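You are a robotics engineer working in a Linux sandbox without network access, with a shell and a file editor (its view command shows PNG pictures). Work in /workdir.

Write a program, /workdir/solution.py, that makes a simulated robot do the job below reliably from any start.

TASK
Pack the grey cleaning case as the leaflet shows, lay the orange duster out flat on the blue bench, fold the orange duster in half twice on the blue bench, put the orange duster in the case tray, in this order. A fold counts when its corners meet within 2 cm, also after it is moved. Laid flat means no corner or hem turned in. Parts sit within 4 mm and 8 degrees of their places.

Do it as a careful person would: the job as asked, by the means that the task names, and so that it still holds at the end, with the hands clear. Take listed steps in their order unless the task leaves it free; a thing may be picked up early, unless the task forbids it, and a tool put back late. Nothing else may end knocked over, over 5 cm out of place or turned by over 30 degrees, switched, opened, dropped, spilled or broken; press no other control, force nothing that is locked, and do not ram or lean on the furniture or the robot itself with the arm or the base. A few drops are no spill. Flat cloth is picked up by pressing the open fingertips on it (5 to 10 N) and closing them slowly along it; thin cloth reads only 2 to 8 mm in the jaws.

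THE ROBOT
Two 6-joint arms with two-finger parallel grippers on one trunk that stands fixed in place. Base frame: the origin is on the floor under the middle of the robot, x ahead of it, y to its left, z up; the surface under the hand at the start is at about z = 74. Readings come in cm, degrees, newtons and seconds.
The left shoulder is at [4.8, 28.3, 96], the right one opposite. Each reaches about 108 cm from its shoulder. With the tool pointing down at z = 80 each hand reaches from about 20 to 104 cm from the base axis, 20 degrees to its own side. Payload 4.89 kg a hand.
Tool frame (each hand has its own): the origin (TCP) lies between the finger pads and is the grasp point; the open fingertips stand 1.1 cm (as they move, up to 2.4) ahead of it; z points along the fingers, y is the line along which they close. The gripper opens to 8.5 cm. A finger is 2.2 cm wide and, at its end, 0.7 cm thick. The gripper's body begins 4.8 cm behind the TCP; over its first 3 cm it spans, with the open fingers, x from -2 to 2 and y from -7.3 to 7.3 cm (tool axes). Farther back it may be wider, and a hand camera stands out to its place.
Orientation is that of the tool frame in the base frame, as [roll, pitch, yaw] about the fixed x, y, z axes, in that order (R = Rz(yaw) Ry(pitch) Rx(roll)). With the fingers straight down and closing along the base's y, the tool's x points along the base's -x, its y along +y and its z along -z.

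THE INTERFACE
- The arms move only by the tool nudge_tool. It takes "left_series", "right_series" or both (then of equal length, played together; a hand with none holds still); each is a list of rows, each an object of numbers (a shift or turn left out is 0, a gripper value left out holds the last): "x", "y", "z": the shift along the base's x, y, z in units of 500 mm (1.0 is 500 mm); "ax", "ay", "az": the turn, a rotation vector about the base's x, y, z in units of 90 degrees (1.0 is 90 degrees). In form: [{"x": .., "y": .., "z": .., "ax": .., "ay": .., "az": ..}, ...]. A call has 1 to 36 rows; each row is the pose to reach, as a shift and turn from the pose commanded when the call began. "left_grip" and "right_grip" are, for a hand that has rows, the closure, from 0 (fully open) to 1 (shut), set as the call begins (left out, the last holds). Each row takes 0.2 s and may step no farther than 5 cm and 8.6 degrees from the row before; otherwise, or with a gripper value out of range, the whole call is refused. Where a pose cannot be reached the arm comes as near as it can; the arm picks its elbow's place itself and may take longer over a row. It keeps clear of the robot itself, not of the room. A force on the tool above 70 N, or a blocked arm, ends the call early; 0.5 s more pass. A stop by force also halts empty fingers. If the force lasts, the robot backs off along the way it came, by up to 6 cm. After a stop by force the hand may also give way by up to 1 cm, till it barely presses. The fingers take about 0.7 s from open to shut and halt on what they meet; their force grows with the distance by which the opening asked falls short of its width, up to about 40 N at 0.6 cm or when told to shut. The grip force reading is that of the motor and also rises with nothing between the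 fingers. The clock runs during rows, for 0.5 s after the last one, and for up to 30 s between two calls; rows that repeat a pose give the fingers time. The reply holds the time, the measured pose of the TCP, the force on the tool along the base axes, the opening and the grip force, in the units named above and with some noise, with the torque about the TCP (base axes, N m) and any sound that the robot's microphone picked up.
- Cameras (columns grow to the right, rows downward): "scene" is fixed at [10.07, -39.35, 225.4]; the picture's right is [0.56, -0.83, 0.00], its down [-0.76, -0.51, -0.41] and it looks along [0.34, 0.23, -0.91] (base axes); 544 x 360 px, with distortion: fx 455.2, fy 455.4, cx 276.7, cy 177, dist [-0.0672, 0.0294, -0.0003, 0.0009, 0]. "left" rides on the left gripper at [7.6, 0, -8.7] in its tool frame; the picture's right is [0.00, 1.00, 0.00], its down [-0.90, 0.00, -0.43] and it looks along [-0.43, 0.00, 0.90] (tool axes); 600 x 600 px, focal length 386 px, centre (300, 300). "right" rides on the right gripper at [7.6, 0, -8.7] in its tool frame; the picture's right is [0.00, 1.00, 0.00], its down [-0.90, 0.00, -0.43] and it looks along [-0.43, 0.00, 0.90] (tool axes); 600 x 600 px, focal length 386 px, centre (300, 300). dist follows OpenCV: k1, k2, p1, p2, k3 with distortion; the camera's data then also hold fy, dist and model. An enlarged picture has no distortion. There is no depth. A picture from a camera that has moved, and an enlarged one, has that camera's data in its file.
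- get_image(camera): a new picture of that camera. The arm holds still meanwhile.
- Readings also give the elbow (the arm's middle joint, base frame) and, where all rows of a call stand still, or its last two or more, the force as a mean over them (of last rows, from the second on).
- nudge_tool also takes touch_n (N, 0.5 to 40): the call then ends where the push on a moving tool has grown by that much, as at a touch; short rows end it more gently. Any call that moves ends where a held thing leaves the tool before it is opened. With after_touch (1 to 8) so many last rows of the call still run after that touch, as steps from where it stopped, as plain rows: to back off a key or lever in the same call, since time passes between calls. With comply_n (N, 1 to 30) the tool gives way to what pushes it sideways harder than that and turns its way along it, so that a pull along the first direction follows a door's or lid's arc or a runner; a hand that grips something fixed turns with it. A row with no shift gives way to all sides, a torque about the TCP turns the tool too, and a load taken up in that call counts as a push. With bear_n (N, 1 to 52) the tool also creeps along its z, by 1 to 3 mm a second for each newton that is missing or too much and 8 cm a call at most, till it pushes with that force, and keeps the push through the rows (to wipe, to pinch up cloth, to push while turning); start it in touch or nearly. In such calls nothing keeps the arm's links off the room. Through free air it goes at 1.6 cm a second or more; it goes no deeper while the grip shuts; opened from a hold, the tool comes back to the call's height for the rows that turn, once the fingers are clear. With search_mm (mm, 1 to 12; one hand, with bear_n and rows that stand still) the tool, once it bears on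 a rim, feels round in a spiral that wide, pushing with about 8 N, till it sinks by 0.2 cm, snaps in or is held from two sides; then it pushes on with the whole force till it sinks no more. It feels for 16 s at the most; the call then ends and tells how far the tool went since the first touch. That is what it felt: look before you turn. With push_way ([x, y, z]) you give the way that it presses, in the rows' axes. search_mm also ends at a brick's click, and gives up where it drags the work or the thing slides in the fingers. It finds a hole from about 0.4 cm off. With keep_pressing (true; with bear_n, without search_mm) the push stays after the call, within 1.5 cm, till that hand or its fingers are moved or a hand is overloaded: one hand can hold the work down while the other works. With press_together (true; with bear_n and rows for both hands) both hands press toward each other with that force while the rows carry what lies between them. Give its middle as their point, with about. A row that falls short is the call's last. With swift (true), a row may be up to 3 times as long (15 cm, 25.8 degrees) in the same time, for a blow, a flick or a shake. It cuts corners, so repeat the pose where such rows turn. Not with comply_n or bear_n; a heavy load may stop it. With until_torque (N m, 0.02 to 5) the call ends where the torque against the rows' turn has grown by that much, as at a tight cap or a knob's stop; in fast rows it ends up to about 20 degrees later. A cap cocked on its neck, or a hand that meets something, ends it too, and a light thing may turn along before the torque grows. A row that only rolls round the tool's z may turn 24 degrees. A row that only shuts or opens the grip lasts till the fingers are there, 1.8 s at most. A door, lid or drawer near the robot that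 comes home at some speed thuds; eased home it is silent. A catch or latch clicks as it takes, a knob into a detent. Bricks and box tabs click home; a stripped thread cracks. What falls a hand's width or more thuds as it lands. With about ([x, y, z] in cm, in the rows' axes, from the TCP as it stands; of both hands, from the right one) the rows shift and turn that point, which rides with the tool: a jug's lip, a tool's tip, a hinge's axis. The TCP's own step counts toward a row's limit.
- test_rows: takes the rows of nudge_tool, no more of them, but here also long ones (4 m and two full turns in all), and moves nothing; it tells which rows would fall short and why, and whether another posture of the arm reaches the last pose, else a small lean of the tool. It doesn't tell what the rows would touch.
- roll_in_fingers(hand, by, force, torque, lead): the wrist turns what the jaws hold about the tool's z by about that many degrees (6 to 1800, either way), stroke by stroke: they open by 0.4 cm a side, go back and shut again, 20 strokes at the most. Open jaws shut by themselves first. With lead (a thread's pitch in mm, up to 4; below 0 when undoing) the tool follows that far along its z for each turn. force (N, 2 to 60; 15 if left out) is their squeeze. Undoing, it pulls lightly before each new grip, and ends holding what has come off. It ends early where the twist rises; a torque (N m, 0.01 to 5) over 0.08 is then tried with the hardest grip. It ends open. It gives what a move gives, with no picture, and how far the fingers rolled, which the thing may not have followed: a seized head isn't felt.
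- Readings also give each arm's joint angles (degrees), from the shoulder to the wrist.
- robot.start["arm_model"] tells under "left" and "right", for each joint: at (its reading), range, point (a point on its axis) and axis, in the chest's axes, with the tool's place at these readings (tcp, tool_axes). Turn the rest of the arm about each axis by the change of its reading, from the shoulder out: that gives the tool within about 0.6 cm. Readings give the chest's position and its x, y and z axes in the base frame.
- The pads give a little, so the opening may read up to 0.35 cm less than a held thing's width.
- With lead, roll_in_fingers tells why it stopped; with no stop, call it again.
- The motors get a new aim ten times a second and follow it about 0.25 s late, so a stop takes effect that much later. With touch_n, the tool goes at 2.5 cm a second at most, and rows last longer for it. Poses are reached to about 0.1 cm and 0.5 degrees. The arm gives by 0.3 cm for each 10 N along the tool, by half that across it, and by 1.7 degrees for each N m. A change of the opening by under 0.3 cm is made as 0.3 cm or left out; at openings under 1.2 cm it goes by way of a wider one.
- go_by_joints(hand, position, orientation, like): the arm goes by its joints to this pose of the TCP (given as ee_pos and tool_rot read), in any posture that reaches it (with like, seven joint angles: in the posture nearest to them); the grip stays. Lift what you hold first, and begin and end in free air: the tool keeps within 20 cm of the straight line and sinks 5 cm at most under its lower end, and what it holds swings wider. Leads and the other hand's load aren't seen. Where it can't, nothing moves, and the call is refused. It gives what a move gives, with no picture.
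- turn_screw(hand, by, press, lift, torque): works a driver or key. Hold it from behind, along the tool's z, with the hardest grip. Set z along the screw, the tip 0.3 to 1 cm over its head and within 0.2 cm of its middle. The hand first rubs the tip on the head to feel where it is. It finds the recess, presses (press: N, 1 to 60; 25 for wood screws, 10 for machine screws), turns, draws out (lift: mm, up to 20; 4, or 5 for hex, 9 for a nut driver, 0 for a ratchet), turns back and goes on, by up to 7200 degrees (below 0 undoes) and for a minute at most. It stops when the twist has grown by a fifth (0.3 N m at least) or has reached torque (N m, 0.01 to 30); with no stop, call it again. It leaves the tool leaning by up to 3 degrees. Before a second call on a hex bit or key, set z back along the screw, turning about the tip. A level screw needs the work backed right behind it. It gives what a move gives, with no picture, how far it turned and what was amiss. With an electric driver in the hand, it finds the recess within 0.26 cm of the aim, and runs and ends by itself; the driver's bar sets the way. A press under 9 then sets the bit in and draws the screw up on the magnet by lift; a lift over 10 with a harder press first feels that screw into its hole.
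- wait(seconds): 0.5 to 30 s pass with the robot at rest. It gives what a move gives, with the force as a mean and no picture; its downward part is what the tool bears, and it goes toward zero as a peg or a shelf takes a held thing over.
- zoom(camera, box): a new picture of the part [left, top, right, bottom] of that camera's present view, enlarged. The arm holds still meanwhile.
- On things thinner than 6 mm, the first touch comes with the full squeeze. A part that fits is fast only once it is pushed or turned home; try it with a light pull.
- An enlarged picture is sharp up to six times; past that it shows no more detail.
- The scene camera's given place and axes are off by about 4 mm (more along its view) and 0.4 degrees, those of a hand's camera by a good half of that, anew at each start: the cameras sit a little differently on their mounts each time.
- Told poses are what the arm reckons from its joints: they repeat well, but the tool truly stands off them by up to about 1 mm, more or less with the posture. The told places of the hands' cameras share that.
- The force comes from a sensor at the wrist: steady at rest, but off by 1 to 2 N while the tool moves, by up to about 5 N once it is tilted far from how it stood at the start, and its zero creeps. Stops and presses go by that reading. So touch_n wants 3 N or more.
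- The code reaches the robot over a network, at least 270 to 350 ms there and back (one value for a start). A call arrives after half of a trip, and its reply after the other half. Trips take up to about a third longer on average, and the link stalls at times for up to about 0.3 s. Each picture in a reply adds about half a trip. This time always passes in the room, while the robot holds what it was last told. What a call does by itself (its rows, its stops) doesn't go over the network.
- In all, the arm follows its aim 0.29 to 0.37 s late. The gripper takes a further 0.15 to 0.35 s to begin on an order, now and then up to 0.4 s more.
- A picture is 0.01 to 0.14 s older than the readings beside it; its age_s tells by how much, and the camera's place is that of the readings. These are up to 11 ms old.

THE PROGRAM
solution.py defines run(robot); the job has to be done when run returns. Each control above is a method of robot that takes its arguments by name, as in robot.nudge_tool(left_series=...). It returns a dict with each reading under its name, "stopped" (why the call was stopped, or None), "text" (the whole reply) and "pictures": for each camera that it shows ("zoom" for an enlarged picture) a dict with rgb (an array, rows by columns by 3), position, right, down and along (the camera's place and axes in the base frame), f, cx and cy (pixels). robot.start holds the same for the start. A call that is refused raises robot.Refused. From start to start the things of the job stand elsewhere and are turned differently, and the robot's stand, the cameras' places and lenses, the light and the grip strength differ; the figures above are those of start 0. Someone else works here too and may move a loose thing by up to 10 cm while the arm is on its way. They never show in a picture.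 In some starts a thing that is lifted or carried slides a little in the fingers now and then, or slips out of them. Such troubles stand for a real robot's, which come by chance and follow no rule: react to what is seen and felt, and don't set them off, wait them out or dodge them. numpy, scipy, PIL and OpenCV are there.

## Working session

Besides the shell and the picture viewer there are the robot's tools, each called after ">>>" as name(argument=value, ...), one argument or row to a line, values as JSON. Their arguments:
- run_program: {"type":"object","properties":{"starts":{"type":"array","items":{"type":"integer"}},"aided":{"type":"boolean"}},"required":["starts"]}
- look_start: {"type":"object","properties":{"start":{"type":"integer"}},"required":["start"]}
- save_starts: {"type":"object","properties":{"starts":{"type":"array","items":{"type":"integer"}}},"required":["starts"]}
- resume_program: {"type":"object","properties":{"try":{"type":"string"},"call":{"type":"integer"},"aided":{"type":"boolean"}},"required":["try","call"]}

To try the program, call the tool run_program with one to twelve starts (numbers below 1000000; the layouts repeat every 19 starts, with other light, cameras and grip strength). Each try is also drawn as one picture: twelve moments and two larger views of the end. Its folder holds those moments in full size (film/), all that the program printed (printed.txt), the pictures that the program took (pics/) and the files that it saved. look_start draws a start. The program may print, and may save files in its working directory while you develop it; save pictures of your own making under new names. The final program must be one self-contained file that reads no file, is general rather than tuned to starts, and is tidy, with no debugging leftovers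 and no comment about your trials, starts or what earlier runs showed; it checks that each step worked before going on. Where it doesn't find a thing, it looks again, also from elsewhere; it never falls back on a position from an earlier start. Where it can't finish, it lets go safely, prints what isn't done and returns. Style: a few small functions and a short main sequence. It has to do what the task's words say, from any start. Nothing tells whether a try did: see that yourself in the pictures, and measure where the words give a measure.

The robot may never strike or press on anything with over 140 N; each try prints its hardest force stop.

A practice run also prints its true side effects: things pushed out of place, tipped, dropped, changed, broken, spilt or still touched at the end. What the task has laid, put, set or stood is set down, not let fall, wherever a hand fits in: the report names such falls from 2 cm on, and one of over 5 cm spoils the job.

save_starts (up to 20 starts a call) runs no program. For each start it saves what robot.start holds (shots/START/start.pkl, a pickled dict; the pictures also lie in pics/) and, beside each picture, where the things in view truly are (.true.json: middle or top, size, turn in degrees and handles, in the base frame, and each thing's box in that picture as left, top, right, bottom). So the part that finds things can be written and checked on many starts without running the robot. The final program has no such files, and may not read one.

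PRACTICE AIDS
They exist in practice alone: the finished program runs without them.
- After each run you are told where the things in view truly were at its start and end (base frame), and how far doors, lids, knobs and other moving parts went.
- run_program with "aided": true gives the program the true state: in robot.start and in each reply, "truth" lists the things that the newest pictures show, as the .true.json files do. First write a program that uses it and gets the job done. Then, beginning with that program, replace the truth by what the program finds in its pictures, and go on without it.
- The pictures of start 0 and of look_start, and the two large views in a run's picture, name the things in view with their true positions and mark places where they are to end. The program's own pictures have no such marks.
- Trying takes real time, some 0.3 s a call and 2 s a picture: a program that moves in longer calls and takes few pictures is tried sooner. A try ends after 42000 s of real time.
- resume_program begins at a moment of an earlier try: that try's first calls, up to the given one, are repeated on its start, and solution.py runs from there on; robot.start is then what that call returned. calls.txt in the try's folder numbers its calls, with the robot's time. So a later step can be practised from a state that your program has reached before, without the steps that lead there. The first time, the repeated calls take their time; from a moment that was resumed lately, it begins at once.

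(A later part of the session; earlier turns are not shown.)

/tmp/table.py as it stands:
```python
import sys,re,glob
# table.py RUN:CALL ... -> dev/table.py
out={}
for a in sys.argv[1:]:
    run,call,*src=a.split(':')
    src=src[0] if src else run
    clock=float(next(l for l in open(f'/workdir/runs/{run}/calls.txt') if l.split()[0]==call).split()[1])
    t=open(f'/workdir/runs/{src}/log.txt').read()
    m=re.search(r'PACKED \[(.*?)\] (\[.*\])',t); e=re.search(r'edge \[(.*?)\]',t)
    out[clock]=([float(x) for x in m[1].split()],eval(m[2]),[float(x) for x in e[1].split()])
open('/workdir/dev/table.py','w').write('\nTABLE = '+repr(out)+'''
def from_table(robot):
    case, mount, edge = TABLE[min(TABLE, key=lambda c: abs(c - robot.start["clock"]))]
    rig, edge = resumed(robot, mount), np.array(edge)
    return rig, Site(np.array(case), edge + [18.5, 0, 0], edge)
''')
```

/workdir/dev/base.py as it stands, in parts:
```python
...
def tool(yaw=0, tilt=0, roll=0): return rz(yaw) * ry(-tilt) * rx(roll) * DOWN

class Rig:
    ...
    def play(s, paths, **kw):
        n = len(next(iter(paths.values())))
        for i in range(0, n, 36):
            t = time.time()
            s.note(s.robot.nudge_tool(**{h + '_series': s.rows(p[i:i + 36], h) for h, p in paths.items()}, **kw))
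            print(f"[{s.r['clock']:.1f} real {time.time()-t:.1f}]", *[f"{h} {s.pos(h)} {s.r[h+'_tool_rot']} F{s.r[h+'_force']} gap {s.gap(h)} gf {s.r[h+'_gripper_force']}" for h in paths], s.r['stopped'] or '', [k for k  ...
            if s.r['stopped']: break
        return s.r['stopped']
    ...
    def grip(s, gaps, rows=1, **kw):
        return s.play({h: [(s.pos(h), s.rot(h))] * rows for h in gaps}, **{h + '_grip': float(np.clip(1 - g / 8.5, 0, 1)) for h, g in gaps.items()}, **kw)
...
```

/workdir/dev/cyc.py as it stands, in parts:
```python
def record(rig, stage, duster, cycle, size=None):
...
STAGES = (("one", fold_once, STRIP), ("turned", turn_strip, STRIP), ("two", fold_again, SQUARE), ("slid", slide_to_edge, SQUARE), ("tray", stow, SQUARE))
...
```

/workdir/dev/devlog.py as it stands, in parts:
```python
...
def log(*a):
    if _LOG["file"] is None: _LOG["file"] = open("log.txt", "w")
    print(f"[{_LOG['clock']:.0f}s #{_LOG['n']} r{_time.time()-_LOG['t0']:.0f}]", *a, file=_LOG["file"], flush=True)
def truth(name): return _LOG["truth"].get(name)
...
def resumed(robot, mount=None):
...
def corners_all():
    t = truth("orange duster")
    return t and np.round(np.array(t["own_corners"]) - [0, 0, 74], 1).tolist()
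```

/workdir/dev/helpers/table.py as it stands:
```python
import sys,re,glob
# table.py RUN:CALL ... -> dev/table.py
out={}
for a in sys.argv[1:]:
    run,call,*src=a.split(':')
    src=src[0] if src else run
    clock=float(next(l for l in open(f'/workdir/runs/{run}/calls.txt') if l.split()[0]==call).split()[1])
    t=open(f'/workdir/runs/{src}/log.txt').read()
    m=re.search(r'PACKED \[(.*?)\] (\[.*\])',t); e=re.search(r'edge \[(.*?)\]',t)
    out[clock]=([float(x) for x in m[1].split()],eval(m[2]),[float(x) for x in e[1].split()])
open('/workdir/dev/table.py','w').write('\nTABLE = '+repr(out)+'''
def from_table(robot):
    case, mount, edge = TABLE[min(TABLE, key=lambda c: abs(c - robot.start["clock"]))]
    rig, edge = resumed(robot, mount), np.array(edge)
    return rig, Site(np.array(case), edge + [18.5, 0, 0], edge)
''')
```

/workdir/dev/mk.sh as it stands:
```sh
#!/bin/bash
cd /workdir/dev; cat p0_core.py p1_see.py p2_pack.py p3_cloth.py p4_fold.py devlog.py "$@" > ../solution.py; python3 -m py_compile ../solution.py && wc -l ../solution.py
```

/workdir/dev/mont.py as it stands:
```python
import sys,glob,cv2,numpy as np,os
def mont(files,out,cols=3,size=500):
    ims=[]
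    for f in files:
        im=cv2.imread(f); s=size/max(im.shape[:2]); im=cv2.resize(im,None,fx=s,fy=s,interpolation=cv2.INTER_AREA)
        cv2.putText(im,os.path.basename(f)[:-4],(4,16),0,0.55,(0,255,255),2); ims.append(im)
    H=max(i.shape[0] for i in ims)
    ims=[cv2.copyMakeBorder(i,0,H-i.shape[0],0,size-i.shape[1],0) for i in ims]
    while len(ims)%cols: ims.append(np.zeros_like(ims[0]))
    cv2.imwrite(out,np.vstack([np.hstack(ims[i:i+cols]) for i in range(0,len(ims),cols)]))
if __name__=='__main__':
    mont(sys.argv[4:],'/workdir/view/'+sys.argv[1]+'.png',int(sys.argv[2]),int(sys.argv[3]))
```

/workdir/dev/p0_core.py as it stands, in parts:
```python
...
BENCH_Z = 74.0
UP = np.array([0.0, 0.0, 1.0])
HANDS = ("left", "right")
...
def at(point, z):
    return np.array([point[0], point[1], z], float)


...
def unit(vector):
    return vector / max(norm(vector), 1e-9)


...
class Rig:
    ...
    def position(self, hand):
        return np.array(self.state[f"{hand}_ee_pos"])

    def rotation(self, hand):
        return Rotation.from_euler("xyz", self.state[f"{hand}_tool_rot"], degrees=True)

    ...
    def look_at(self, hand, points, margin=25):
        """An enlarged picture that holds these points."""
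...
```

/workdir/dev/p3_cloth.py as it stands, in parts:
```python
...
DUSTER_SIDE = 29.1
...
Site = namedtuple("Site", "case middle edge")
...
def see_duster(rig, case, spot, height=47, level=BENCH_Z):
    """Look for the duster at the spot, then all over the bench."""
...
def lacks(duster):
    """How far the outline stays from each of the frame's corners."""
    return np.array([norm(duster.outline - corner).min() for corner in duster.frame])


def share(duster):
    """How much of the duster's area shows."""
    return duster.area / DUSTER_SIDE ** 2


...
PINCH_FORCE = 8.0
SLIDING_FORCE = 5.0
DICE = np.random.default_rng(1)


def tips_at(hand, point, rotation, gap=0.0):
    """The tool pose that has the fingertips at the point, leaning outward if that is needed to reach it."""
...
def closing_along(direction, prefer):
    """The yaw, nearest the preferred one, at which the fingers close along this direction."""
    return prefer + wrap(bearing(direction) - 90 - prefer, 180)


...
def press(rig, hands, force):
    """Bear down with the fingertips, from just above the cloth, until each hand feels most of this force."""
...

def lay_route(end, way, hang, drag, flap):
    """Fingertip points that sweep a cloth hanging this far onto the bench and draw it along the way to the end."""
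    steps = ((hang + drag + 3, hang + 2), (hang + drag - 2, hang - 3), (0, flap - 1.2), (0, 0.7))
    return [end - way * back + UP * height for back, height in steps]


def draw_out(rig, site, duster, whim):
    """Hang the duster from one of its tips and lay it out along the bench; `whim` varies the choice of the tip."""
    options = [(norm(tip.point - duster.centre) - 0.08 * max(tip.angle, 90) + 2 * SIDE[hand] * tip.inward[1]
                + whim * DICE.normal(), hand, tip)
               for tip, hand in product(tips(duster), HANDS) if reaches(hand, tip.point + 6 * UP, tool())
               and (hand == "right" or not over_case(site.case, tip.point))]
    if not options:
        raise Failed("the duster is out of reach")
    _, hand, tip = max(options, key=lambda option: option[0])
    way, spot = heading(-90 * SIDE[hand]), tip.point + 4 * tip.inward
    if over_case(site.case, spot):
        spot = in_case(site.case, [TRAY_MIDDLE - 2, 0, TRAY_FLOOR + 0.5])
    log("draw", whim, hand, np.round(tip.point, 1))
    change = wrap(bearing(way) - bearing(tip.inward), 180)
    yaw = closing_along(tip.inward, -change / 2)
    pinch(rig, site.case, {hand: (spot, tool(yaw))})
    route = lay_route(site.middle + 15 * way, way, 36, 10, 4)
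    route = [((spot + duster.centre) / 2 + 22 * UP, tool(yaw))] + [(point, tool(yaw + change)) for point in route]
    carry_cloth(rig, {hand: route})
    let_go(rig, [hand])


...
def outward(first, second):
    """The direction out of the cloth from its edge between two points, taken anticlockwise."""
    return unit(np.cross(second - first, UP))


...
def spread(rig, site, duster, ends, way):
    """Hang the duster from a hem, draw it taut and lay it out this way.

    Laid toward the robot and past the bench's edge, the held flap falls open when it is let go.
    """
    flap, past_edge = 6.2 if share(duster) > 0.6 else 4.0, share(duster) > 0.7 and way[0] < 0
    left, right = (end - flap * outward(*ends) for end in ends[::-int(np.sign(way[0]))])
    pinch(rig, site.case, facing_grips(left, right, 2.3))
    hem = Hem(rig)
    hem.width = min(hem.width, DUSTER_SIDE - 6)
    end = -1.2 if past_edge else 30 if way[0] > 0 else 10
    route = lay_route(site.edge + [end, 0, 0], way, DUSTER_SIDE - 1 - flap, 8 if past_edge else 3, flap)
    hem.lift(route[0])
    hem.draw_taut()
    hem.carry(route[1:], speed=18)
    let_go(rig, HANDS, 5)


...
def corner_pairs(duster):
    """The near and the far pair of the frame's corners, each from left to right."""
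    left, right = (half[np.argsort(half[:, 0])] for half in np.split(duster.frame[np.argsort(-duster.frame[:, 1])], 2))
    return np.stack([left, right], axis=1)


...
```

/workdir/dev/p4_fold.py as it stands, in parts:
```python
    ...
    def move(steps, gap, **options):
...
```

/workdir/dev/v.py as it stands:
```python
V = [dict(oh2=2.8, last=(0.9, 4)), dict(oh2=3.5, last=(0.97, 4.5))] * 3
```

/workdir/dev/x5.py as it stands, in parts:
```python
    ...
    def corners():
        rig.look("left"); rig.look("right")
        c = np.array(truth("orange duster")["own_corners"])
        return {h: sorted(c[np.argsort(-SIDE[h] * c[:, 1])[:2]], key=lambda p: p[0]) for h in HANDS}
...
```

```bash
cd /workdir; grep -n -A16 -E "def (bend_down|pat)\b" dev/old_p4_c11.txt dev/old_p4_c10b.txt | cut -c1-220; ls runs | tail -80 | tr '\n' ' '; cat dev/x13.py | head -50
```

```text
dev/old_p4_c11.txt:121:def bend_down(rig, site, duster):
dev/old_p4_c11.txt-122-    """Take the curl out of the overhanging corners: one finger holds them on the edge, the other bends them over it."""
dev/old_p4_c11.txt-123-    gap, rotation = 2.2, tilted(tool(90), heading(0), 32)
dev/old_p4_c11.txt-124-    inner = np.array([site.edge[0] + 0.8, overhang(site, duster)[1], BENCH_Z])
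dev/old_p4_c11.txt-125-    position = inner - rotation.apply([0, 0, tip_length(gap)]) - gap / 2 * turn("y", -32).apply(heading(0))
dev/old_p4_c11.txt-126-    rig.go("right", (position + [2, 0, 12], rotation), (position + [2, 0, 2.2], rotation), (position + [0, 0, 2.0], rotation), gap=gap, settle=1)
dev/old_p4_c11.txt-127-    rig.go("right", (position - 0.2 * UP, rotation), touch_n=3)
dev/old_p4_c11.txt-128-    log("bent", np.round(rig.position("right") - position, 2), corners_all())
dev/old_p4_c11.txt-129-    rig.shift("right", [0, 0, 5])
dev/old_p4_c11.txt-130-    return see_duster(rig, site.case, duster.centre, 30)
dev/old_p4_c11.txt-131-
dev/old_p4_c11.txt-132-
dev/old_p4_c11.txt:133:def pat(rig, site, duster):
dev/old_p4_c11.txt-134-    corner = duster.frame[np.argmax(duster.frame @ heading(site.case[2] + 135))]
dev/old_p4_c11.txt-135-    smooth(rig, {"right": corner}, duster.centre, TRAY_FLOOR + 0.6)
dev/old_p4_c11.txt-136-    return see_duster(rig, site.case, duster.centre, 28)
dev/old_p4_c11.txt-137-
dev/old_p4_c11.txt-138-
dev/old_p4_c11.txt-139-def stow(rig, site, duster):
dev/old_p4_c11.txt-140-    """Take the folded duster by its loose corners and lay it along the tray's diagonal."""
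dev/old_p4_c11.txt-141-    tilt = take_overhang(rig, site, {"right": (overhang(site, duster), tool(90))}, heading(0), True)
dev/old_p4_c11.txt-142-    start, way, upright = fingertips(rig, "right"), heading(site.case[2] + 135), tool(site.case[2] + 45)
dev/old_p4_c11.txt-143-    end = in_case(site.case, [TRAY_MIDDLE - 5.8, 7, TRAY_FLOOR])
dev/old_p4_c11.txt-144-    route = [(start + [4, 0, 10], tilted(tool(90), heading(0), tilt / 2)), (start + [11, 0, 23], tool(90)),
dev/old_p4_c11.txt-145-             *((end - back * way + height * UP, upright) for back, height in ((10, 23), (20.5, 23), (20.5, 19)))]
dev/old_p4_c11.txt-146-    carry_cloth(rig, {"right": route}, speed=14, settle=2)
dev/old_p4_c11.txt-147-    if OPT.get("peek"): rig.look("right"); log("hang", rig.gap("right"), corners_all())
dev/old_p4_c11.txt-148-    steps = ((17, 16, 12), (11, 12.5, 21), (5.5, 6.5, 30), (2.5, 2, 30), (0, 1.2, 30))
dev/old_p4_c11.txt-149-    carry_cloth(rig, {"right": [(end - back * way + height * UP, tilted(upright, -way, lean)) for back, height, lean in steps]}, speed=10, settle=1)
045_start25 045_start26 045_start27 045_start28 045_start30 045_start32 045_start34 045_start36 046_start20 047_start20 048_start34 049_start19 050_start20 051_start20 052_start19 052_start20 052_start23 052_start24 052_start25 052_start26 052_start27 052_start28 052_start30 052_start32 052_start34 052_start36 053_start34 054_start34 055_start34 056_start28 057_start34 058_start34 059_start34 060_start34 061_start34 062_start34 063_start34 064_start34 065_start34 066_start34 067_start34 068_start34 069_start34 070_start34 071_start0 071_start1 071_start11 071_start12 071_start17 071_start18 071_start2 071_start3 071_start5 071_start6 071_start8 071_start9 072_start0 072_start39 072_start40 072_start41 072_start43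 072_start44 072_start46 072_start47 072_start49 072_start50 072_start55 072_start56 073_start57 073_start58 073_start59 073_start60 073_start61 073_start62 073_start63 073_start66 073_start68 073_start69 073_start74 073_start75 
def run(robot):
    rig, site = from_table(robot)
    out = open("probe.txt", "w")
    OPT.update(corner=45, oh2=2.2)
    duster = see_duster(rig, site.case, site.edge + [18, -9, 0], 38)
    duster = slide_to_edge(rig, site, duster)
    log("slid", corners_all())
    tip = duster.outline[np.argmin(duster.outline[:, 0])]
    rotation = tilted(tool(90), heading(0), 42)
    rig.go("right", (tip + [-4, -3, 12], rotation), (tip + [-4, -3, 0], rotation), settle=1)
    rig.look_at("right", [tip], 110)
    withdraw(rig)
    rig.move({"left": [parked("left", site.case)], "right": [(np.array([45., -10, 105]), tool(-30))]})
    hand = "right"
    for yaw in (45, 70):
        for edge in (30, 35, 40, 50):
            for y in (-5, 8, 20, 32):
                best = 0
                for tilt in (40, 50, 55, 60, 70):
                    inward = heading(yaw); closing = np.cos(np.radians(tilt)) * inward + np.sin(np.radians(tilt)) * UP
                    rotation = tilted(tool(yaw - 90), inward, tilt)
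                    middle = np.array([edge - 1.2, y, 74]) + OPEN / 2 * closing - rotation.apply([0, 0, 1.1])
                    p0, r0 = rig.pose(hand)
                    rows = [dict(zip(("x", "y", "z", "ax", "ay", "az"), map(float, [*(middle - b * inward + h * UP - p0) / 50, *(rotation * r0.inv()).as_rotvec(degrees=True) / 90])))
                            for b, h in ((1, 14), (4, 4), (4, -4), (0, -4), (0, 0))]
                    text = robot.test_rows(**{hand + "_series": rows})["text"]
                    if "short" in text: break
                    best = tilt
                print(yaw, edge, y, best, text.replace("\n", " | ")[28:110], file=out, flush=True)
```

```bash
cd /workdir; cat dev/table.py; cat dev/x12.py | head -30; for r in 073_start60 073_start66 073_start62; do grep -E "PACKED|edge " runs/$r/log.txt; done; sed -n '296,303p;530,536p' runs/073_start66/calls.txt | cut -c1-150
```

```text
TABLE = {647.9: ([68.43, -38.99, -0.03], [0.015, 0.019, -0.234, -0.092, 0.129, 0.027], [49.9, 10.0, 74.0]), 554.5: ([68.43, -38.99, -0.03], [0.015, 0.019, -0.234, -0.092, 0.129, 0.027], [49.9, 10.0, 74.0])}
def from_table(robot):
    case, mount, edge = TABLE[min(TABLE, key=lambda c: abs(c - robot.start["clock"]))]
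    rig, edge = resumed(robot, mount), np.array(edge)
    return rig, Site(np.array(case), edge + [18.5, 0, 0], edge)

def run(robot):
    rig, site = from_table(robot)
    OPT.update(V[0])
    duster = see_duster(rig, site.case, site.edge + [18, -9, 0], 38)
    try:
        for name, step in STAGES[FIRST:]:
            duster = step(rig, site, duster)
            record(rig, name, duster, 0)
    except Failed as failure:
        log("FAILED:", failure)
FIRST = 4
[314s #135 r301] PACKED [ 58.41 -33.98   0.11] [-0.0, -0.095, 0.283, 0.315, 0.21, -0.058]
[318s #137 r305] edge [40.         13.01667932 74.        ]
[482s #200 r470] PACKED [ 48.41 -38.6   -0.33] [-0.16, -0.004, 0.146, 0.125, 0.21, 0.043]
[486s #202 r474] edge [29.9 10.  74. ]
[331s #147 r316] PACKED [ 63.37 -28.8   -0.26] [0.057, 0.14, 0.252, 0.027, 0.036, 0.062]
[336s #149 r320] edge [44.9        18.20227799 74.        ]
296 742.4 s nudge_tool
297 744.6 s nudge_tool
298 746.8 s nudge_tool
299 750.1 s nudge_tool
300 750.4 s get_image
301 755.8 s nudge_tool
302 757.6 s nudge_tool
303 759.4 s nudge_tool
530 1364.8 s nudge_tool
531 1367.0 s nudge_tool
532 1369.2 s nudge_tool
533 1372.7 s nudge_tool
534 1373.0 s get_image
535 1378.3 s nudge_tool
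536 1380.2 s nudge_tool
```

```bash
cd /workdir/dev; cp p3_cloth.py old_p3_c12.txt; cp p4_fold.py old_p4_c12.txt
python3 - <<'E'
s=open('p3_cloth.py').read()
s=s.replace('''    flap, past_edge = 6.2 if share(duster) > 0.6 else 4.0, share(duster) > 0.7 and way[0] < 0
    left, right = (end - flap * outward(*ends) for end in ends[::-int(np.sign(way[0]))])''','''    past_edge = share(duster) > 0.7 and way[0] < 0
    left, right = (end - FLAP * outward(*ends) for end in ends[::-int(np.sign(way[0]))])''')
s=s.replace('''    end = -1.2 if past_edge else 30 if way[0] > 0 else 10
    route = lay_route(site.edge + [end, 0, 0], way, DUSTER_SIDE - 1 - flap, 8 if past_edge else 3, flap)''','''    end = -0.5 if past_edge else 30 if way[0] > 0 else 10
    route = lay_route(site.edge + [end, 0, 0], way, DUSTER_SIDE - 1 - FLAP, 8 if past_edge else 3)''')
s=s.replace('def lay_route(end, way, hang, drag, flap):','def lay_route(end, way, hang, drag):').replace('(0, flap - 1.2), (0, 0.7))','(0, FLAP - 1.2), (0, 0.7))')
s=s.replace('way, 36, 10, 4)','way, 36, 10)').replace('tip.point + 4 * tip.inward','tip.point + FLAP * tip.inward')
s=s.replace('SLIDING_FORCE = 5.0\n','SLIDING_FORCE = 5.0\n# How far from the cloth\'s edge it is pinched.\nFLAP = 4.0\n')
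open('p3_cloth.py','w').write(s)
E
diff old_p3_c12.txt p3_cloth.py; grep -n -B2 -A14 "^def spread" old_p3_c11.txt; grep -n -A5 "^def lay_route" old_p3_c11.txt
cat > table.py <<'E'
TABLE = {751: ([58.41, -33.98, 0.11], [-0.0, -0.095, 0.283, 0.315, 0.21, -0.058], [40., 13.02, 74.0]),
         1172: ([58.41, -33.98, 0.11], [-0.0, -0.095, 0.283, 0.315, 0.21, -0.058], [40., 13.02, 74.0]),
         1294: ([48.41, -38.6, -0.33], [-0.16, -0.004, 0.146, 0.125, 0.21, 0.043], [29.9, 10.0, 74.0])}
def from_table(robot):
    case, mount, edge = TABLE[min(TABLE, key=lambda c: abs(c - robot.start["clock"]))]
    rig, edge = resumed(robot, mount), np.array(edge)
    return rig, Site(np.array(case), edge + [18.5, 0, 0], edge)
E
cat > x3.py <<'E'

def uncurl(rig, corners, centre, gap, shut, inset, force):
    """Stroke each hand's corner outward, press it flat and arch it the other way."""
    inward = {hand: unit(centre - corner) for hand, corner in corners.items()}
    for steps, speed in ((((3, 9), (5.4, 2)), 22), (((5.4, 0.8), (3, 0.5), (0, 0.5)), 6)):
        rig.move({hand: [tips_at(hand, at(corner + (inset + back) * inward[hand], BENCH_Z + 0.15 + height), tool(closing_along(inward[hand], 0)), gap) for back, height in steps]
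                  for hand, corner in corners.items()}, speed=speed, gaps=dict.fromkeys(corners, gap))
    press(rig, corners, force)
    rig.look_at("right", [corners["right"]], 90); log("pressed", corners_all(), [rig.gap(h) for h in corners])
    rig.grip(dict.fromkeys(corners, shut), rows=3, bear_n=force)
    rig.look_at("right", [corners["right"]], 90); log("arched", corners_all(), truth("orange duster")["top_z"], [rig.gap(h) for h in corners])
    rig.grip(dict.fromkeys(corners, gap), rows=3, bear_n=force)
    rig.look_at("right", [corners["right"]], 90); log("opened", corners_all(), truth("orange duster")["top_z"])
    rig.move({hand: [(rig.position(hand) + 8 * UP, rig.rotation(hand))] for hand in corners})

def run(robot):
    rig, site = from_table(robot)
    duster = see_duster(rig, site.case, site.middle)
    for gap, shut, inset, force in TRIES:
        log("TRY", gap, shut, inset, force)
        uncurl(rig, dict(zip(HANDS, corner_pairs(duster)[1])), duster.centre, gap, shut, inset, force)
        duster = see_duster(rig, site.case, site.middle)
        log("after", corners_all(), lacks(duster).round(1))
    if GO:
        for name, step, size in STAGES[:GO]:
            duster = step(rig, site, duster)
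            record(rig, name, duster, 0, size)
E
echo 'TRIES = [(3.0, 2.2, 2.4, 7)]; GO = 0' > v.py
./mk.sh cyc.py table.py x3.py v.py
```

```text
106a107,108
> # How far from the cloth's edge it is pinched.
> FLAP = 4.0
241c243
< def lay_route(end, way, hang, drag, flap):
---
> def lay_route(end, way, hang, drag):
243c245
<     steps = ((hang + drag + 3, hang + 2), (hang + drag - 2, hang - 3), (0, flap - 1.2), (0, 0.7))
---
>     steps = ((hang + drag + 3, hang + 2), (hang + drag - 2, hang - 3), (0, FLAP - 1.2), (0, 0.7))
256c258
<     way, spot = heading(-90 * SIDE[hand]), tip.point + 4 * tip.inward
---
>     way, spot = heading(-90 * SIDE[hand]), tip.point + FLAP * tip.inward
263c265
<     route = lay_route(site.middle + 15 * way, way, 36, 10, 4)
---
>     route = lay_route(site.middle + 15 * way, way, 36, 10)
308,309c310,311
<     flap, past_edge = 6.2 if share(duster) > 0.6 else 4.0, share(duster) > 0.7 and way[0] < 0
<     left, right = (end - flap * outward(*ends) for end in ends[::-int(np.sign(way[0]))])
---
>     past_edge = share(duster) > 0.7 and way[0] < 0
>     left, right = (end - FLAP * outward(*ends) for end in ends[::-int(np.sign(way[0]))])
313,314c315,316
<     end = -1.2 if past_edge else 30 if way[0] > 0 else 10
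<     route = lay_route(site.edge + [end, 0, 0], way, DUSTER_SIDE - 1 - flap, 8 if past_edge else 3, flap)
---
>     end = -0.5 if past_edge else 30 if way[0] > 0 else 10
>     route = lay_route(site.edge + [end, 0, 0], way, DUSTER_SIDE - 1 - FLAP, 8 if past_edge else 3)
296-
297-
298:def spread(rig, site, ends, way, past_edge):
299-    """Hang the duster from a hem, draw it taut and lay it out this way.
300-
301-    Laid toward the robot and past the bench's edge, the held hem falls open when it is let go.
302-    """
303-    inset = OPT["inset"]
304-    left, right = (end - inset * outward(*ends) for end in ends[::-int(np.sign(way[0]))])
305-    pinch(rig, site.case, facing_grips(left, right, 2.3))
306-    hem = Hem(rig)
307-    hem.width = min(hem.width, DUSTER_SIDE - 6)
308-    end = 30 if way[0] > 0 else OPT["past"] if past_edge else 10
309-    route = lay_route(site.edge + [end, 0, 0], way, DUSTER_SIDE - 1 - inset, 8 if way[0] < 0 and past_edge else 3)
310-    hem.lift(route[0])
311-    hem.draw_taut(0.4)
312-    hem.carry(route[1:], speed=18)
238:def lay_route(end, way, hang, drag):
239-    """Fingertip points that sweep a cloth hanging this far onto the bench and draw it along the way to the end."""
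240-    steps = ((hang + drag + 3, hang + 2), (hang + drag - 2, hang - 3), (0, OPT["inset"] - 1.2), (0, 0.7))
241-    return [end - way * back + UP * height for back, height in steps]
242-
243-
1694 ../solution.py
```

>>> resume_program(
  try="073_start60",
  call=291,
  aided=true,
)

```text
start 60: the program ran to its end; ended at 779 s after 17 calls; force stops 0; side effects: none; picture: runs/074_start60/film.png
truly, at the start (base frame, cm): contact cleaner can middle [49.1, 33.6, 80.2], turned -89.0 degrees; swab tube middle [44.9, 0.9, 78.4], turned 133.0 degrees; polish jar middle [57.0, 7.4, 76.7], turned 74.0 degrees; dusting brush middle [56.8, 24.8, 74.8], turned -117.0 degrees; spirit bottle middle [50.3, 40.6, 78.1], turned 8.0 degrees; dial oil vial middle [51.6, 16.1, 77.9], turned -91.0 degrees; orange duster middle [69.6, 23.5, 76.1], its own corners [[65.3, 21.3, 74.1], [71.4, 15.5, 74.1], [63.8, 23.5, 74.7], [72.0, 34.8, 74.1]], 23% lying open; blue bench top [74.8, -3.5, 74.0], turned -90.0 degrees; case tray top [54.7, -34.0, 74.4], turned -90.0 degrees; grey cleaning case middle [58.3, -34.0, 75.8], turned -90.0 degrees
truly, at the end (base frame, cm): contact cleaner can middle [68.7, -24.5, 80.8], turned 47.0 degrees; swab tube middle [68.6, -28.9, 79.0], turned 132.0 degrees; polish jar middle [68.7, -33.3, 77.4], turned 75.0 degrees; dusting brush middle [68.7, -37.4, 80.7], turned -90.0 degrees; spirit bottle middle [68.7, -40.9, 78.7], turned 10.0 degrees; dial oil vial middle [68.7, -44.6, 78.5], turned -90.0 degrees; orange duster middle [55.7, 14.5, 74.2], its own corners [[69.4, 29.9, 74.1], [70.6, 0.8, 74.8], [41.5, -0.8, 74.2], [40.9, 28.3, 75.0]], 99% lying open; blue bench top [74.8, -3.5, 74.0], turned -90.0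 degrees; case tray top [54.7, -34.0, 74.4], turned -90.0 degrees
```

```bash
cd /workdir; cat runs/074_start60/log.txt | cut -c1-220; ls runs/074_start60/pics; cat /tmp/pics.sh /tmp/cp.py | head -40
```

```text
[754s #4 r1309] duster 841 sides [28.4 28.8 28.8 26.6] [40.8 38.8] ('open', 0.99, 'z', [0.1, 2.1, 0.2, 1.0], 2.1)
[754s #4 r1309] TRY 3.0 2.2 2.4 7
[763s #8 r1319] pressed [[69.4, 29.8, 0.0], [70.7, 0.7, 0.0], [41.2, -1.0, 0.2], [40.6, 28.1, 1.0]] [3.04, 3.0]
[766s #10 r1326] arched [[69.0, 29.4, 0.0], [70.3, 1.1, 0.0], [41.5, -0.8, 0.2], [40.9, 28.3, 1.0]] 75.0 [2.04, 2.0]
[768s #12 r1332] opened [[69.4, 29.8, 0.0], [70.7, 0.7, 0.0], [41.5, -0.8, 0.2], [40.9, 28.3, 1.0]] 75.0
[778s #17 r1340] duster 841 sides [28.3 28.7 28.9 28.5] [40.7 40.2] ('open', 0.99, 'z', [0.1, 0.8, 0.2, 1.0], 1.0)
[778s #17 r1340] after [[69.4, 29.9, 0.1], [70.6, 0.8, 0.8], [41.5, -0.8, 0.2], [40.9, 28.3, 1.0]] [0.7 0.7 0.2 0.8]
341_right.json
341_right.png
342_left.json
342_left.png
343_right.json
343_right.png
345_right.json
345_right.png
349_zoom.json
349_zoom.png
351_zoom.json
351_zoom.png
353_zoom.json
353_zoom.png
358_right.json
358_right.png
#!/bin/bash
# pics.sh run cols size [first] : montage of the try's pictures
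cd /workdir; python3 dev/mont.py a $2 $3 $(ls runs/$1/pics/*.png | sed -n "${4:-1},${5:-\$}p")
import sys,re,glob,json,cv2,numpy as np
# cp.py out cols size RUN:first:last ... : top views of the duster at each look, rectified (robot at bottom), with true corners
def views(run):
    d=f'/workdir/runs/{run}'
    looks=[int(l.split()[0]) for l in open(d+'/calls.txt') if re.search(r'get_image|zoom',l)]
    tr={}
    try:
        for l in open(d+'/truth.jsonl'):
            n,t=json.loads(l); tr[n]=t
    except FileNotFoundError: pass
    pics=sorted(glob.glob(d+'/pics/*.png'),key=lambda f:int(f.split('/')[-1].split('_')[0]))
    pics=pics[len(pics)-len(looks):]
    return [(n,p,tr.get(n)) for n,p in zip(looks,pics)]
def rect(p,t,size,span=48):
    j=json.load(open(p[:-4]+'.json')); im=cv2.imread(p)
    du=[x for x in t or [] if x['name']=='orange duster']
    A=np.array([j['right'],j['down'],j['along']]); pos=np.array(j['position'])
    if du: c=np.array(du[0]['own_corners']); m=np.array(du[0].get('center') or du[0].get('centre') or du[0].get('position') or c.mean(axis=0))[:2]
    else:
        c=[]; b,g,r=im.astype(float).transpose(2,0,1); v,u=np.nonzero((r>1.9*b+20)&(g>1.2*b)&(r>1.2*g))
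        if not len(u): return None
        ray=np.array([(np.median(u)-j['cx'])/j['f'],(np.median(v)-j['cy'])/j['f'],1])@A; m=(pos+ray*(74-pos[2])/ray[2])[:2]
    s=span/size; v,u=np.indices((size,size)); P=np.dstack([m[0]+(size/2-v)*s,m[1]+(size/2-u)*s,0*u+74.2])
    L=(P-pos)@A.T
    out=cv2.remap(im,(j['cx']-.5+j['f']*L[...,0]/L[...,2]).astype('f'),(j['cy']-.5+j['f']*L[...,1]/L[...,2]).astype('f'),cv2.INTER_LINEAR)
    for k,q in enumerate(c):
        px=(int(size/2-(q[1]-m[1])/s),int(size/2-(q[0]-m[0])/s))
        cv2.circle(out,px,3,[(0,0,255),(0,160,0),(255,0,0),(0,0,0)][k],-1)
    return out,(du[0]['lies_open'] if du else '')
if __name__=='__main__':
    cols,size=int(sys.argv[2]),int(sys.argv[3]); ims=[]
    for a in sys.argv[4:]:
        run,first,last=a.split(':')
        for n,p,t in views(run):
            if int(first)<=n<=int(last) and 'zoom' not in p:
                r=rect(p,t,size)
                if r is None: continue
```

```bash
cd /workdir; python3 dev/mont.py a 2 500 runs/074_start60/pics/{349,351,353}_zoom.png runs/074_start60/pics/358_right.png
```

```text
(no output)
```

View /workdir/view/a.png

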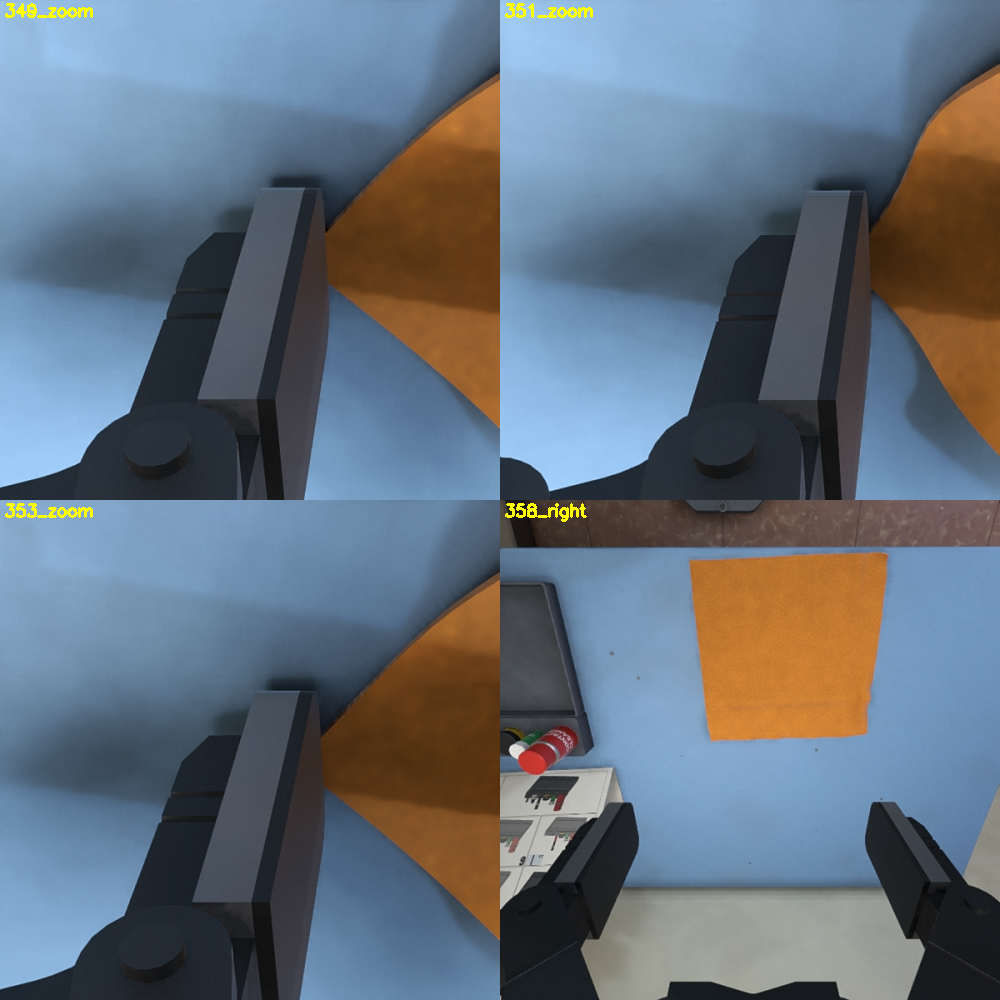

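```bash
cd /workdir/dev; echo 'TRIES = [(3.4, 1.2, 2.7, 7)]; GO = 5' > v.py
./mk.sh cyc.py table.py x3.py v.py
```

```text
1694 ../solution.py
```

>>> resume_program(
  try="073_start60",
  call=291,
  aided=true,
)

```text
start 60: the program ran to its end; ended at 967 s after 89 calls; force stops 0; side effects: none; picture: runs/075_start60/film.png
truly, at the start (base frame, cm): contact cleaner can middle [49.1, 33.6, 80.2], turned -89.0 degrees; swab tube middle [44.9, 0.9, 78.4], turned 133.0 degrees; polish jar middle [57.0, 7.4, 76.7], turned 74.0 degrees; dusting brush middle [56.8, 24.8, 74.8], turned -117.0 degrees; spirit bottle middle [50.3, 40.6, 78.1], turned 8.0 degrees; dial oil vial middle [51.6, 16.1, 77.9], turned -91.0 degrees; orange duster middle [69.6, 23.5, 76.1], its own corners [[65.3, 21.3, 74.1], [71.4, 15.5, 74.1], [63.8, 23.5, 74.7], [72.0, 34.8, 74.1]], 23% lying open; blue bench top [74.8, -3.5, 74.0], turned -90.0 degrees; case tray top [54.7, -34.0, 74.4], turned -90.0 degrees; grey cleaning case middle [58.3, -34.0, 75.8], turned -90.0 degrees
truly, at the end (base frame, cm): contact cleaner can middle [68.7, -24.5, 80.8], turned 47.0 degrees; swab tube middle [68.6, -28.9, 79.0], turned 132.0 degrees; polish jar middle [68.7, -33.3, 77.4], turned 75.0 degrees; dusting brush middle [68.7, -37.4, 80.7], turned -90.0 degrees; spirit bottle middle [68.7, -40.9, 78.7], turned 10.0 degrees; dial oil vial middle [68.7, -44.6, 78.5], turned -90.0 degrees; orange duster middle [53.7, -32.2, 74.9], its own corners [[47.1, -25.5, 74.6], [47.0, -25.8, 75.5], [47.0, -24.6, 75.0], [47.0, -25.6, 74.8]], 26% lying open; blue bench top [74.8, -3.5, 74.0], turned -90.0 degrees; case tray top [54.7, -34.0, 74.4], turned -90.0 degrees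; grey cleaning case middle [58.3, -34.0, 75.8], turned -90.0 degrees; leaflet middle [87.1, -39.0, 87.3], turned -87.0 degrees
```

```bash
cd /workdir; cat runs/075_start60/log.txt | cut -c1-220
```

```text
[754s #4 r3] duster 841 sides [28.4 28.8 28.8 26.6] [40.8 38.8] ('open', 0.99, 'z', [0.1, 2.1, 0.2, 1.0], 2.1)
[754s #4 r3] TRY 3.4 1.2 2.7 7
[763s #8 r13] pressed [[69.4, 29.8, 0.0], [70.7, 0.7, 0.0], [41.2, -1.0, 0.2], [40.6, 28.1, 1.0]] [3.45, 3.41]
[766s #10 r21] arched [[68.6, 28.9, 0.0], [69.9, 1.5, 0.0], [41.9, -1.2, 0.2], [41.5, 28.0, 1.0]] 75.3 [1.16, 1.08]
[769s #12 r30] opened [[69.2, 29.6, 0.0], [70.7, 0.7, 0.0], [41.9, -1.2, 0.2], [41.5, 28.0, 1.0]] 75.7
[779s #17 r39] duster 824 sides [27.7 29.  28.2 28.2] [40.4 39.5] ('open', 0.97, 'z', [0.1, 0.3, 0.2, 1.0], 1.5)
[779s #17 r39] after [[69.5, 29.5, 0.1], [70.7, 0.7, 0.3], [41.9, -1.2, 0.2], [41.5, 28.0, 1.0]] [0.6 0.6 0.2 1.2]
[799s #23 r95] pinched {'left': ([55.6, 26.7], 0.23, 34.0, True), 'right': ([56.4, 1.7], 0.23, 34.0, True)}
[803s #25 r116] taut 25.6 [(0.23, -2.7), (0.23, 1.5)] 0.1
[806s #26 r130] hang [0.23, 0.23] [[36.4, 20.3, -2.6], [38.4, -8.2, -2.8], [37.0, -9.1, -3.2], [36.3, 20.3, -2.6]]
[822s #32 r173] duster 426 sides [29.6 14.1 29.3 14.1] [32.6 32.7] ('open', 0.53, 'z', [0.5, 0.1, 0.8, 1.1], 1.1)
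[822s #33 r173] REC 0 one 0.9 2 [[40.9, 20.8, 0.5], [40.8, -8.4, 0.1], [40.8, -9.0, 0.8], [41.3, 20.3, 1.1]] [14.6 29.8] [0.4 0.3 0.3 0.3]
[850s #41 r228] duster 433 sides [29.6 14.7 29.3 14.1] [32.7 32.9] ('open', 0.49, 'z', [0.5, -0.6, 0.3, 1.1], 1.1)
[850s #41 r228] beyond [2.1 2.1]
[850s #42 r229] REC 0 turned 1.1 2 [[67.7, 9.3, 0.5], [38.6, 9.3, -0.6], [38.0, 9.6, 0.3], [67.2, 9.0, 1.1]] [15.  29.9] [0.6 0.2 0.3 0.4]
[876s #53 r296] clamped [(0.36, 28.1), (0.29, 33.7)] [[67.3, 9.3, 0.6], [38.9, 9.1, 1.6], [38.9, 9.5, 2.3], [66.7, 9.0, 1.1]]
[876s #53 r296] back 77 [[67.3, 9.3, 0.6], [38.9, 9.1, 1.6], [38.9, 9.5, 2.3], [66.7, 9.0, 1.1]]
[881s #54 r313] above [[67.3, 9.3, 0.5], [64.1, 9.3, 4.8], [65.1, 9.3, 4.7], [66.7, 9.0, 1.1]]
[883s #55 r323] down [66.1  1.3 74. ] [[67.8, 9.7, 74.2], [67.8, -5.3, 74.2]]
[894s #60 r346] duster 217 sides [15.  14.6 14.4 14.5] [20.7 20.7] ('open', 0.27, 'z', [0.3, 0.8, 0.5, 0.4], 2.1)
[894s #61 r347] REC 0 two 1.2 6 [[67.9, 9.4, 0.3], [67.7, 9.3, 0.8], [68.8, 9.5, 0.5], [67.7, 9.4, 0.4]] [14.9 15.3] [0.2 0.3 0.6 0.4]
[915s #68 r397] duster 221 sides [14.4 15.2 14.9 14.6] [20.5 21.2] ('open', 0.27, 'z', [0.3, 0.8, 0.5, 0.4], 2.1)
[915s #68 r397] beyond 2.5
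[915s #69 r398] REC 0 slid 1.2 6 [[38.2, 1.7, 0.3], [38.5, 1.6, 0.8], [37.6, 2.3, 0.5], [38.4, 1.5, 0.4]] [15.6 15.2] [0.9 0.3 0.4 0.3]
[919s #71 r401] find case [  0.76  58.4  -33.8    0.  ]
[919s #71 r401] case now [ 58.4 -33.8   0. ] [ 58.4 -34.    0.1]
[946s #82 r467] clamped [(0.44, 24.6)] [[39.5, 1.6, 2.3], [39.1, 1.7, 3.2], [38.8, 2.4, 3.5], [39.3, 1.4, 2.6]]
[953s #83 r504] hanging 0.44 [[63.2, -41.8, 20.7], [63.4, -42.0, 21.5], [63.8, -41.4, 22.0], [63.1, -42.0, 20.9]]
[966s #88 r550] duster 223 sides [14.3 15.  14.9 14.5] [20.6 20.9] ('open', 0.26, 'z', [0.6, 1.5, 1.0, 0.8], 2.5)
[966s #89 r551] REC 0 tray 1.3 6 [[47.1, -25.5, 0.6], [47.0, -25.8, 1.5], [47.0, -24.6, 1.0], [47.0, -25.6, 0.8]] [15.5 15.4] [0.8 0.7 0.5 0.4]
```

```bash
cd /workdir; ls runs/075_start60/pics/*.png | tr '\n' ' '; python3 dev/mont.py a 3 500 $(ls runs/075_start60/pics/*zoom.png | sed -n '2,3p;4p;6p;8p') runs/075_start60/pics/358_right.png
```

```text
runs/075_start60/pics/342_right.png runs/075_start60/pics/343_left.png runs/075_start60/pics/344_right.png runs/075_start60/pics/346_right.png runs/075_start60/pics/350_zoom.png runs/075_start60/pics/352_zoom.png runs/075_start60/pics/354_zoom.png runs/075_start60/pics/359_right.png runs/075_start60/pics/375_right.png runs/075_start60/pics/376_zoom.png runs/075_start60/pics/385_right.png runs/075_start60/pics/386_zoom.png runs/075_start60/pics/405_right.png runs/075_start60/pics/406_zoom.png runs/075_start60/pics/413_right.png runs/075_start60/pics/414_zoom.png runs/075_start60/pics/416_right.png runs/075_start60/pics/434_right.png runs/075_start60/pics/435_zoom.png [ WARN:0@0.086] global loadsave.cpp:275 findDecoder imread_('runs/075_start60/pics/358_right.png'): can't open/read file: check file path/integrity
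Traceback (most recent call last):
  File "/workdir/dev/mont.py", line 12, in <module>
    mont(sys.argv[4:],'/workdir/view/'+sys.argv[1]+'.png',int(sys.argv[2]),int(sys.argv[3]))
    ~~~~^^^^^^^^^^^^^^^^^^^^^^^^^^^^^^^^^^^^^^^^^^^^^^^^^^^^^^^^^^^^^^^^^^^^^^^^^^^^^^^^^^^^
  File "/workdir/dev/mont.py", line 5, in mont
    im=cv2.imread(f); s=size/max(im.shape[:2]); im=cv2.resize(im,None,fx=s,fy=s,interpolation=cv2.INTER_AREA)
                                 ^^^^^^^^
AttributeError: 'NoneType' object has no attribute 'shape'
```

View /workdir/view/a.png

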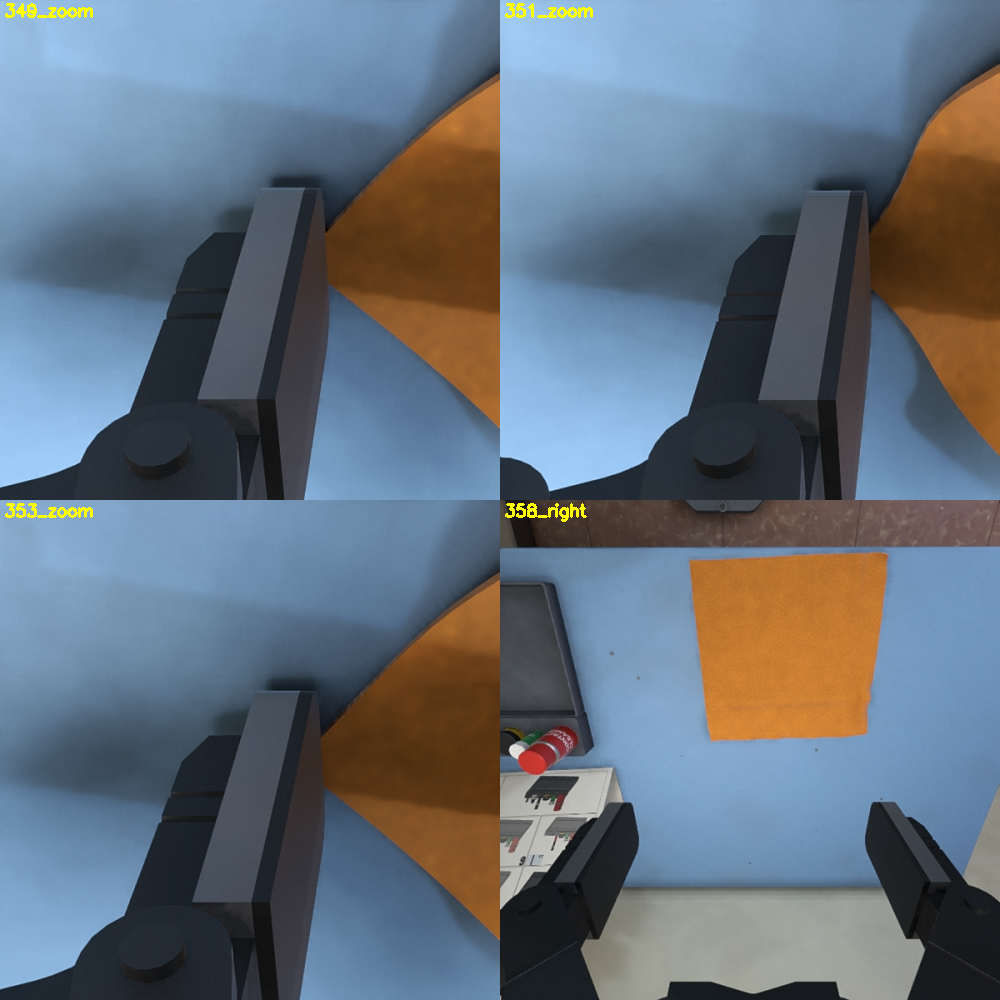

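```bash
cd /workdir; python3 dev/mont.py a 3 500 runs/075_start60/pics/{352_zoom,354_zoom,359_right,376_zoom,406_zoom,435_zoom}.png
```

```text
(no output)
```

View /workdir/view/a.png

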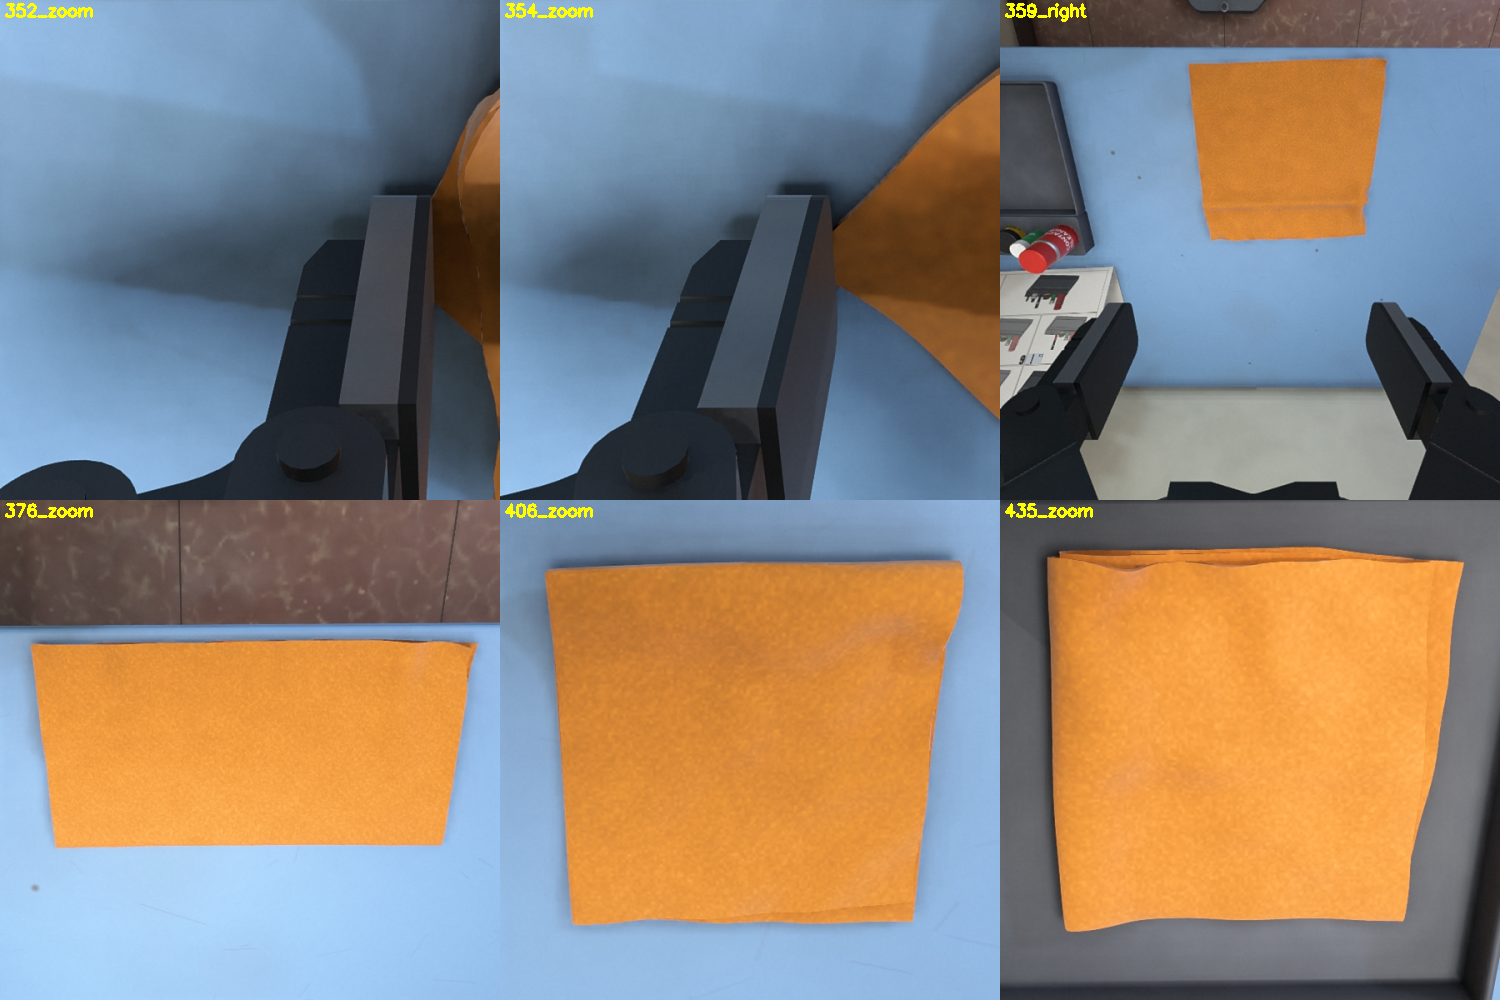

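```bash
cd /workdir/dev; python3 - <<'E'
s=open('x3.py').read()
s=s.replace('''    rig.grip(dict.fromkeys(corners, gap), rows=3, bear_n=force)
''','''    rig.play({hand: [(rig.position(hand) - (gap - shut) / 2 * inward[hand], rig.rotation(hand))] * 3 for hand in corners}, dict.fromkeys(corners, gap), bear_n=force)
''')
open('x3.py','w').write(s)
E
echo 'TRIES = [(3.2, 1.6, 2.6, 6)]; GO = 0' > v.py
./mk.sh cyc.py table.py x3.py v.py
```

```text
1694 ../solution.py
```

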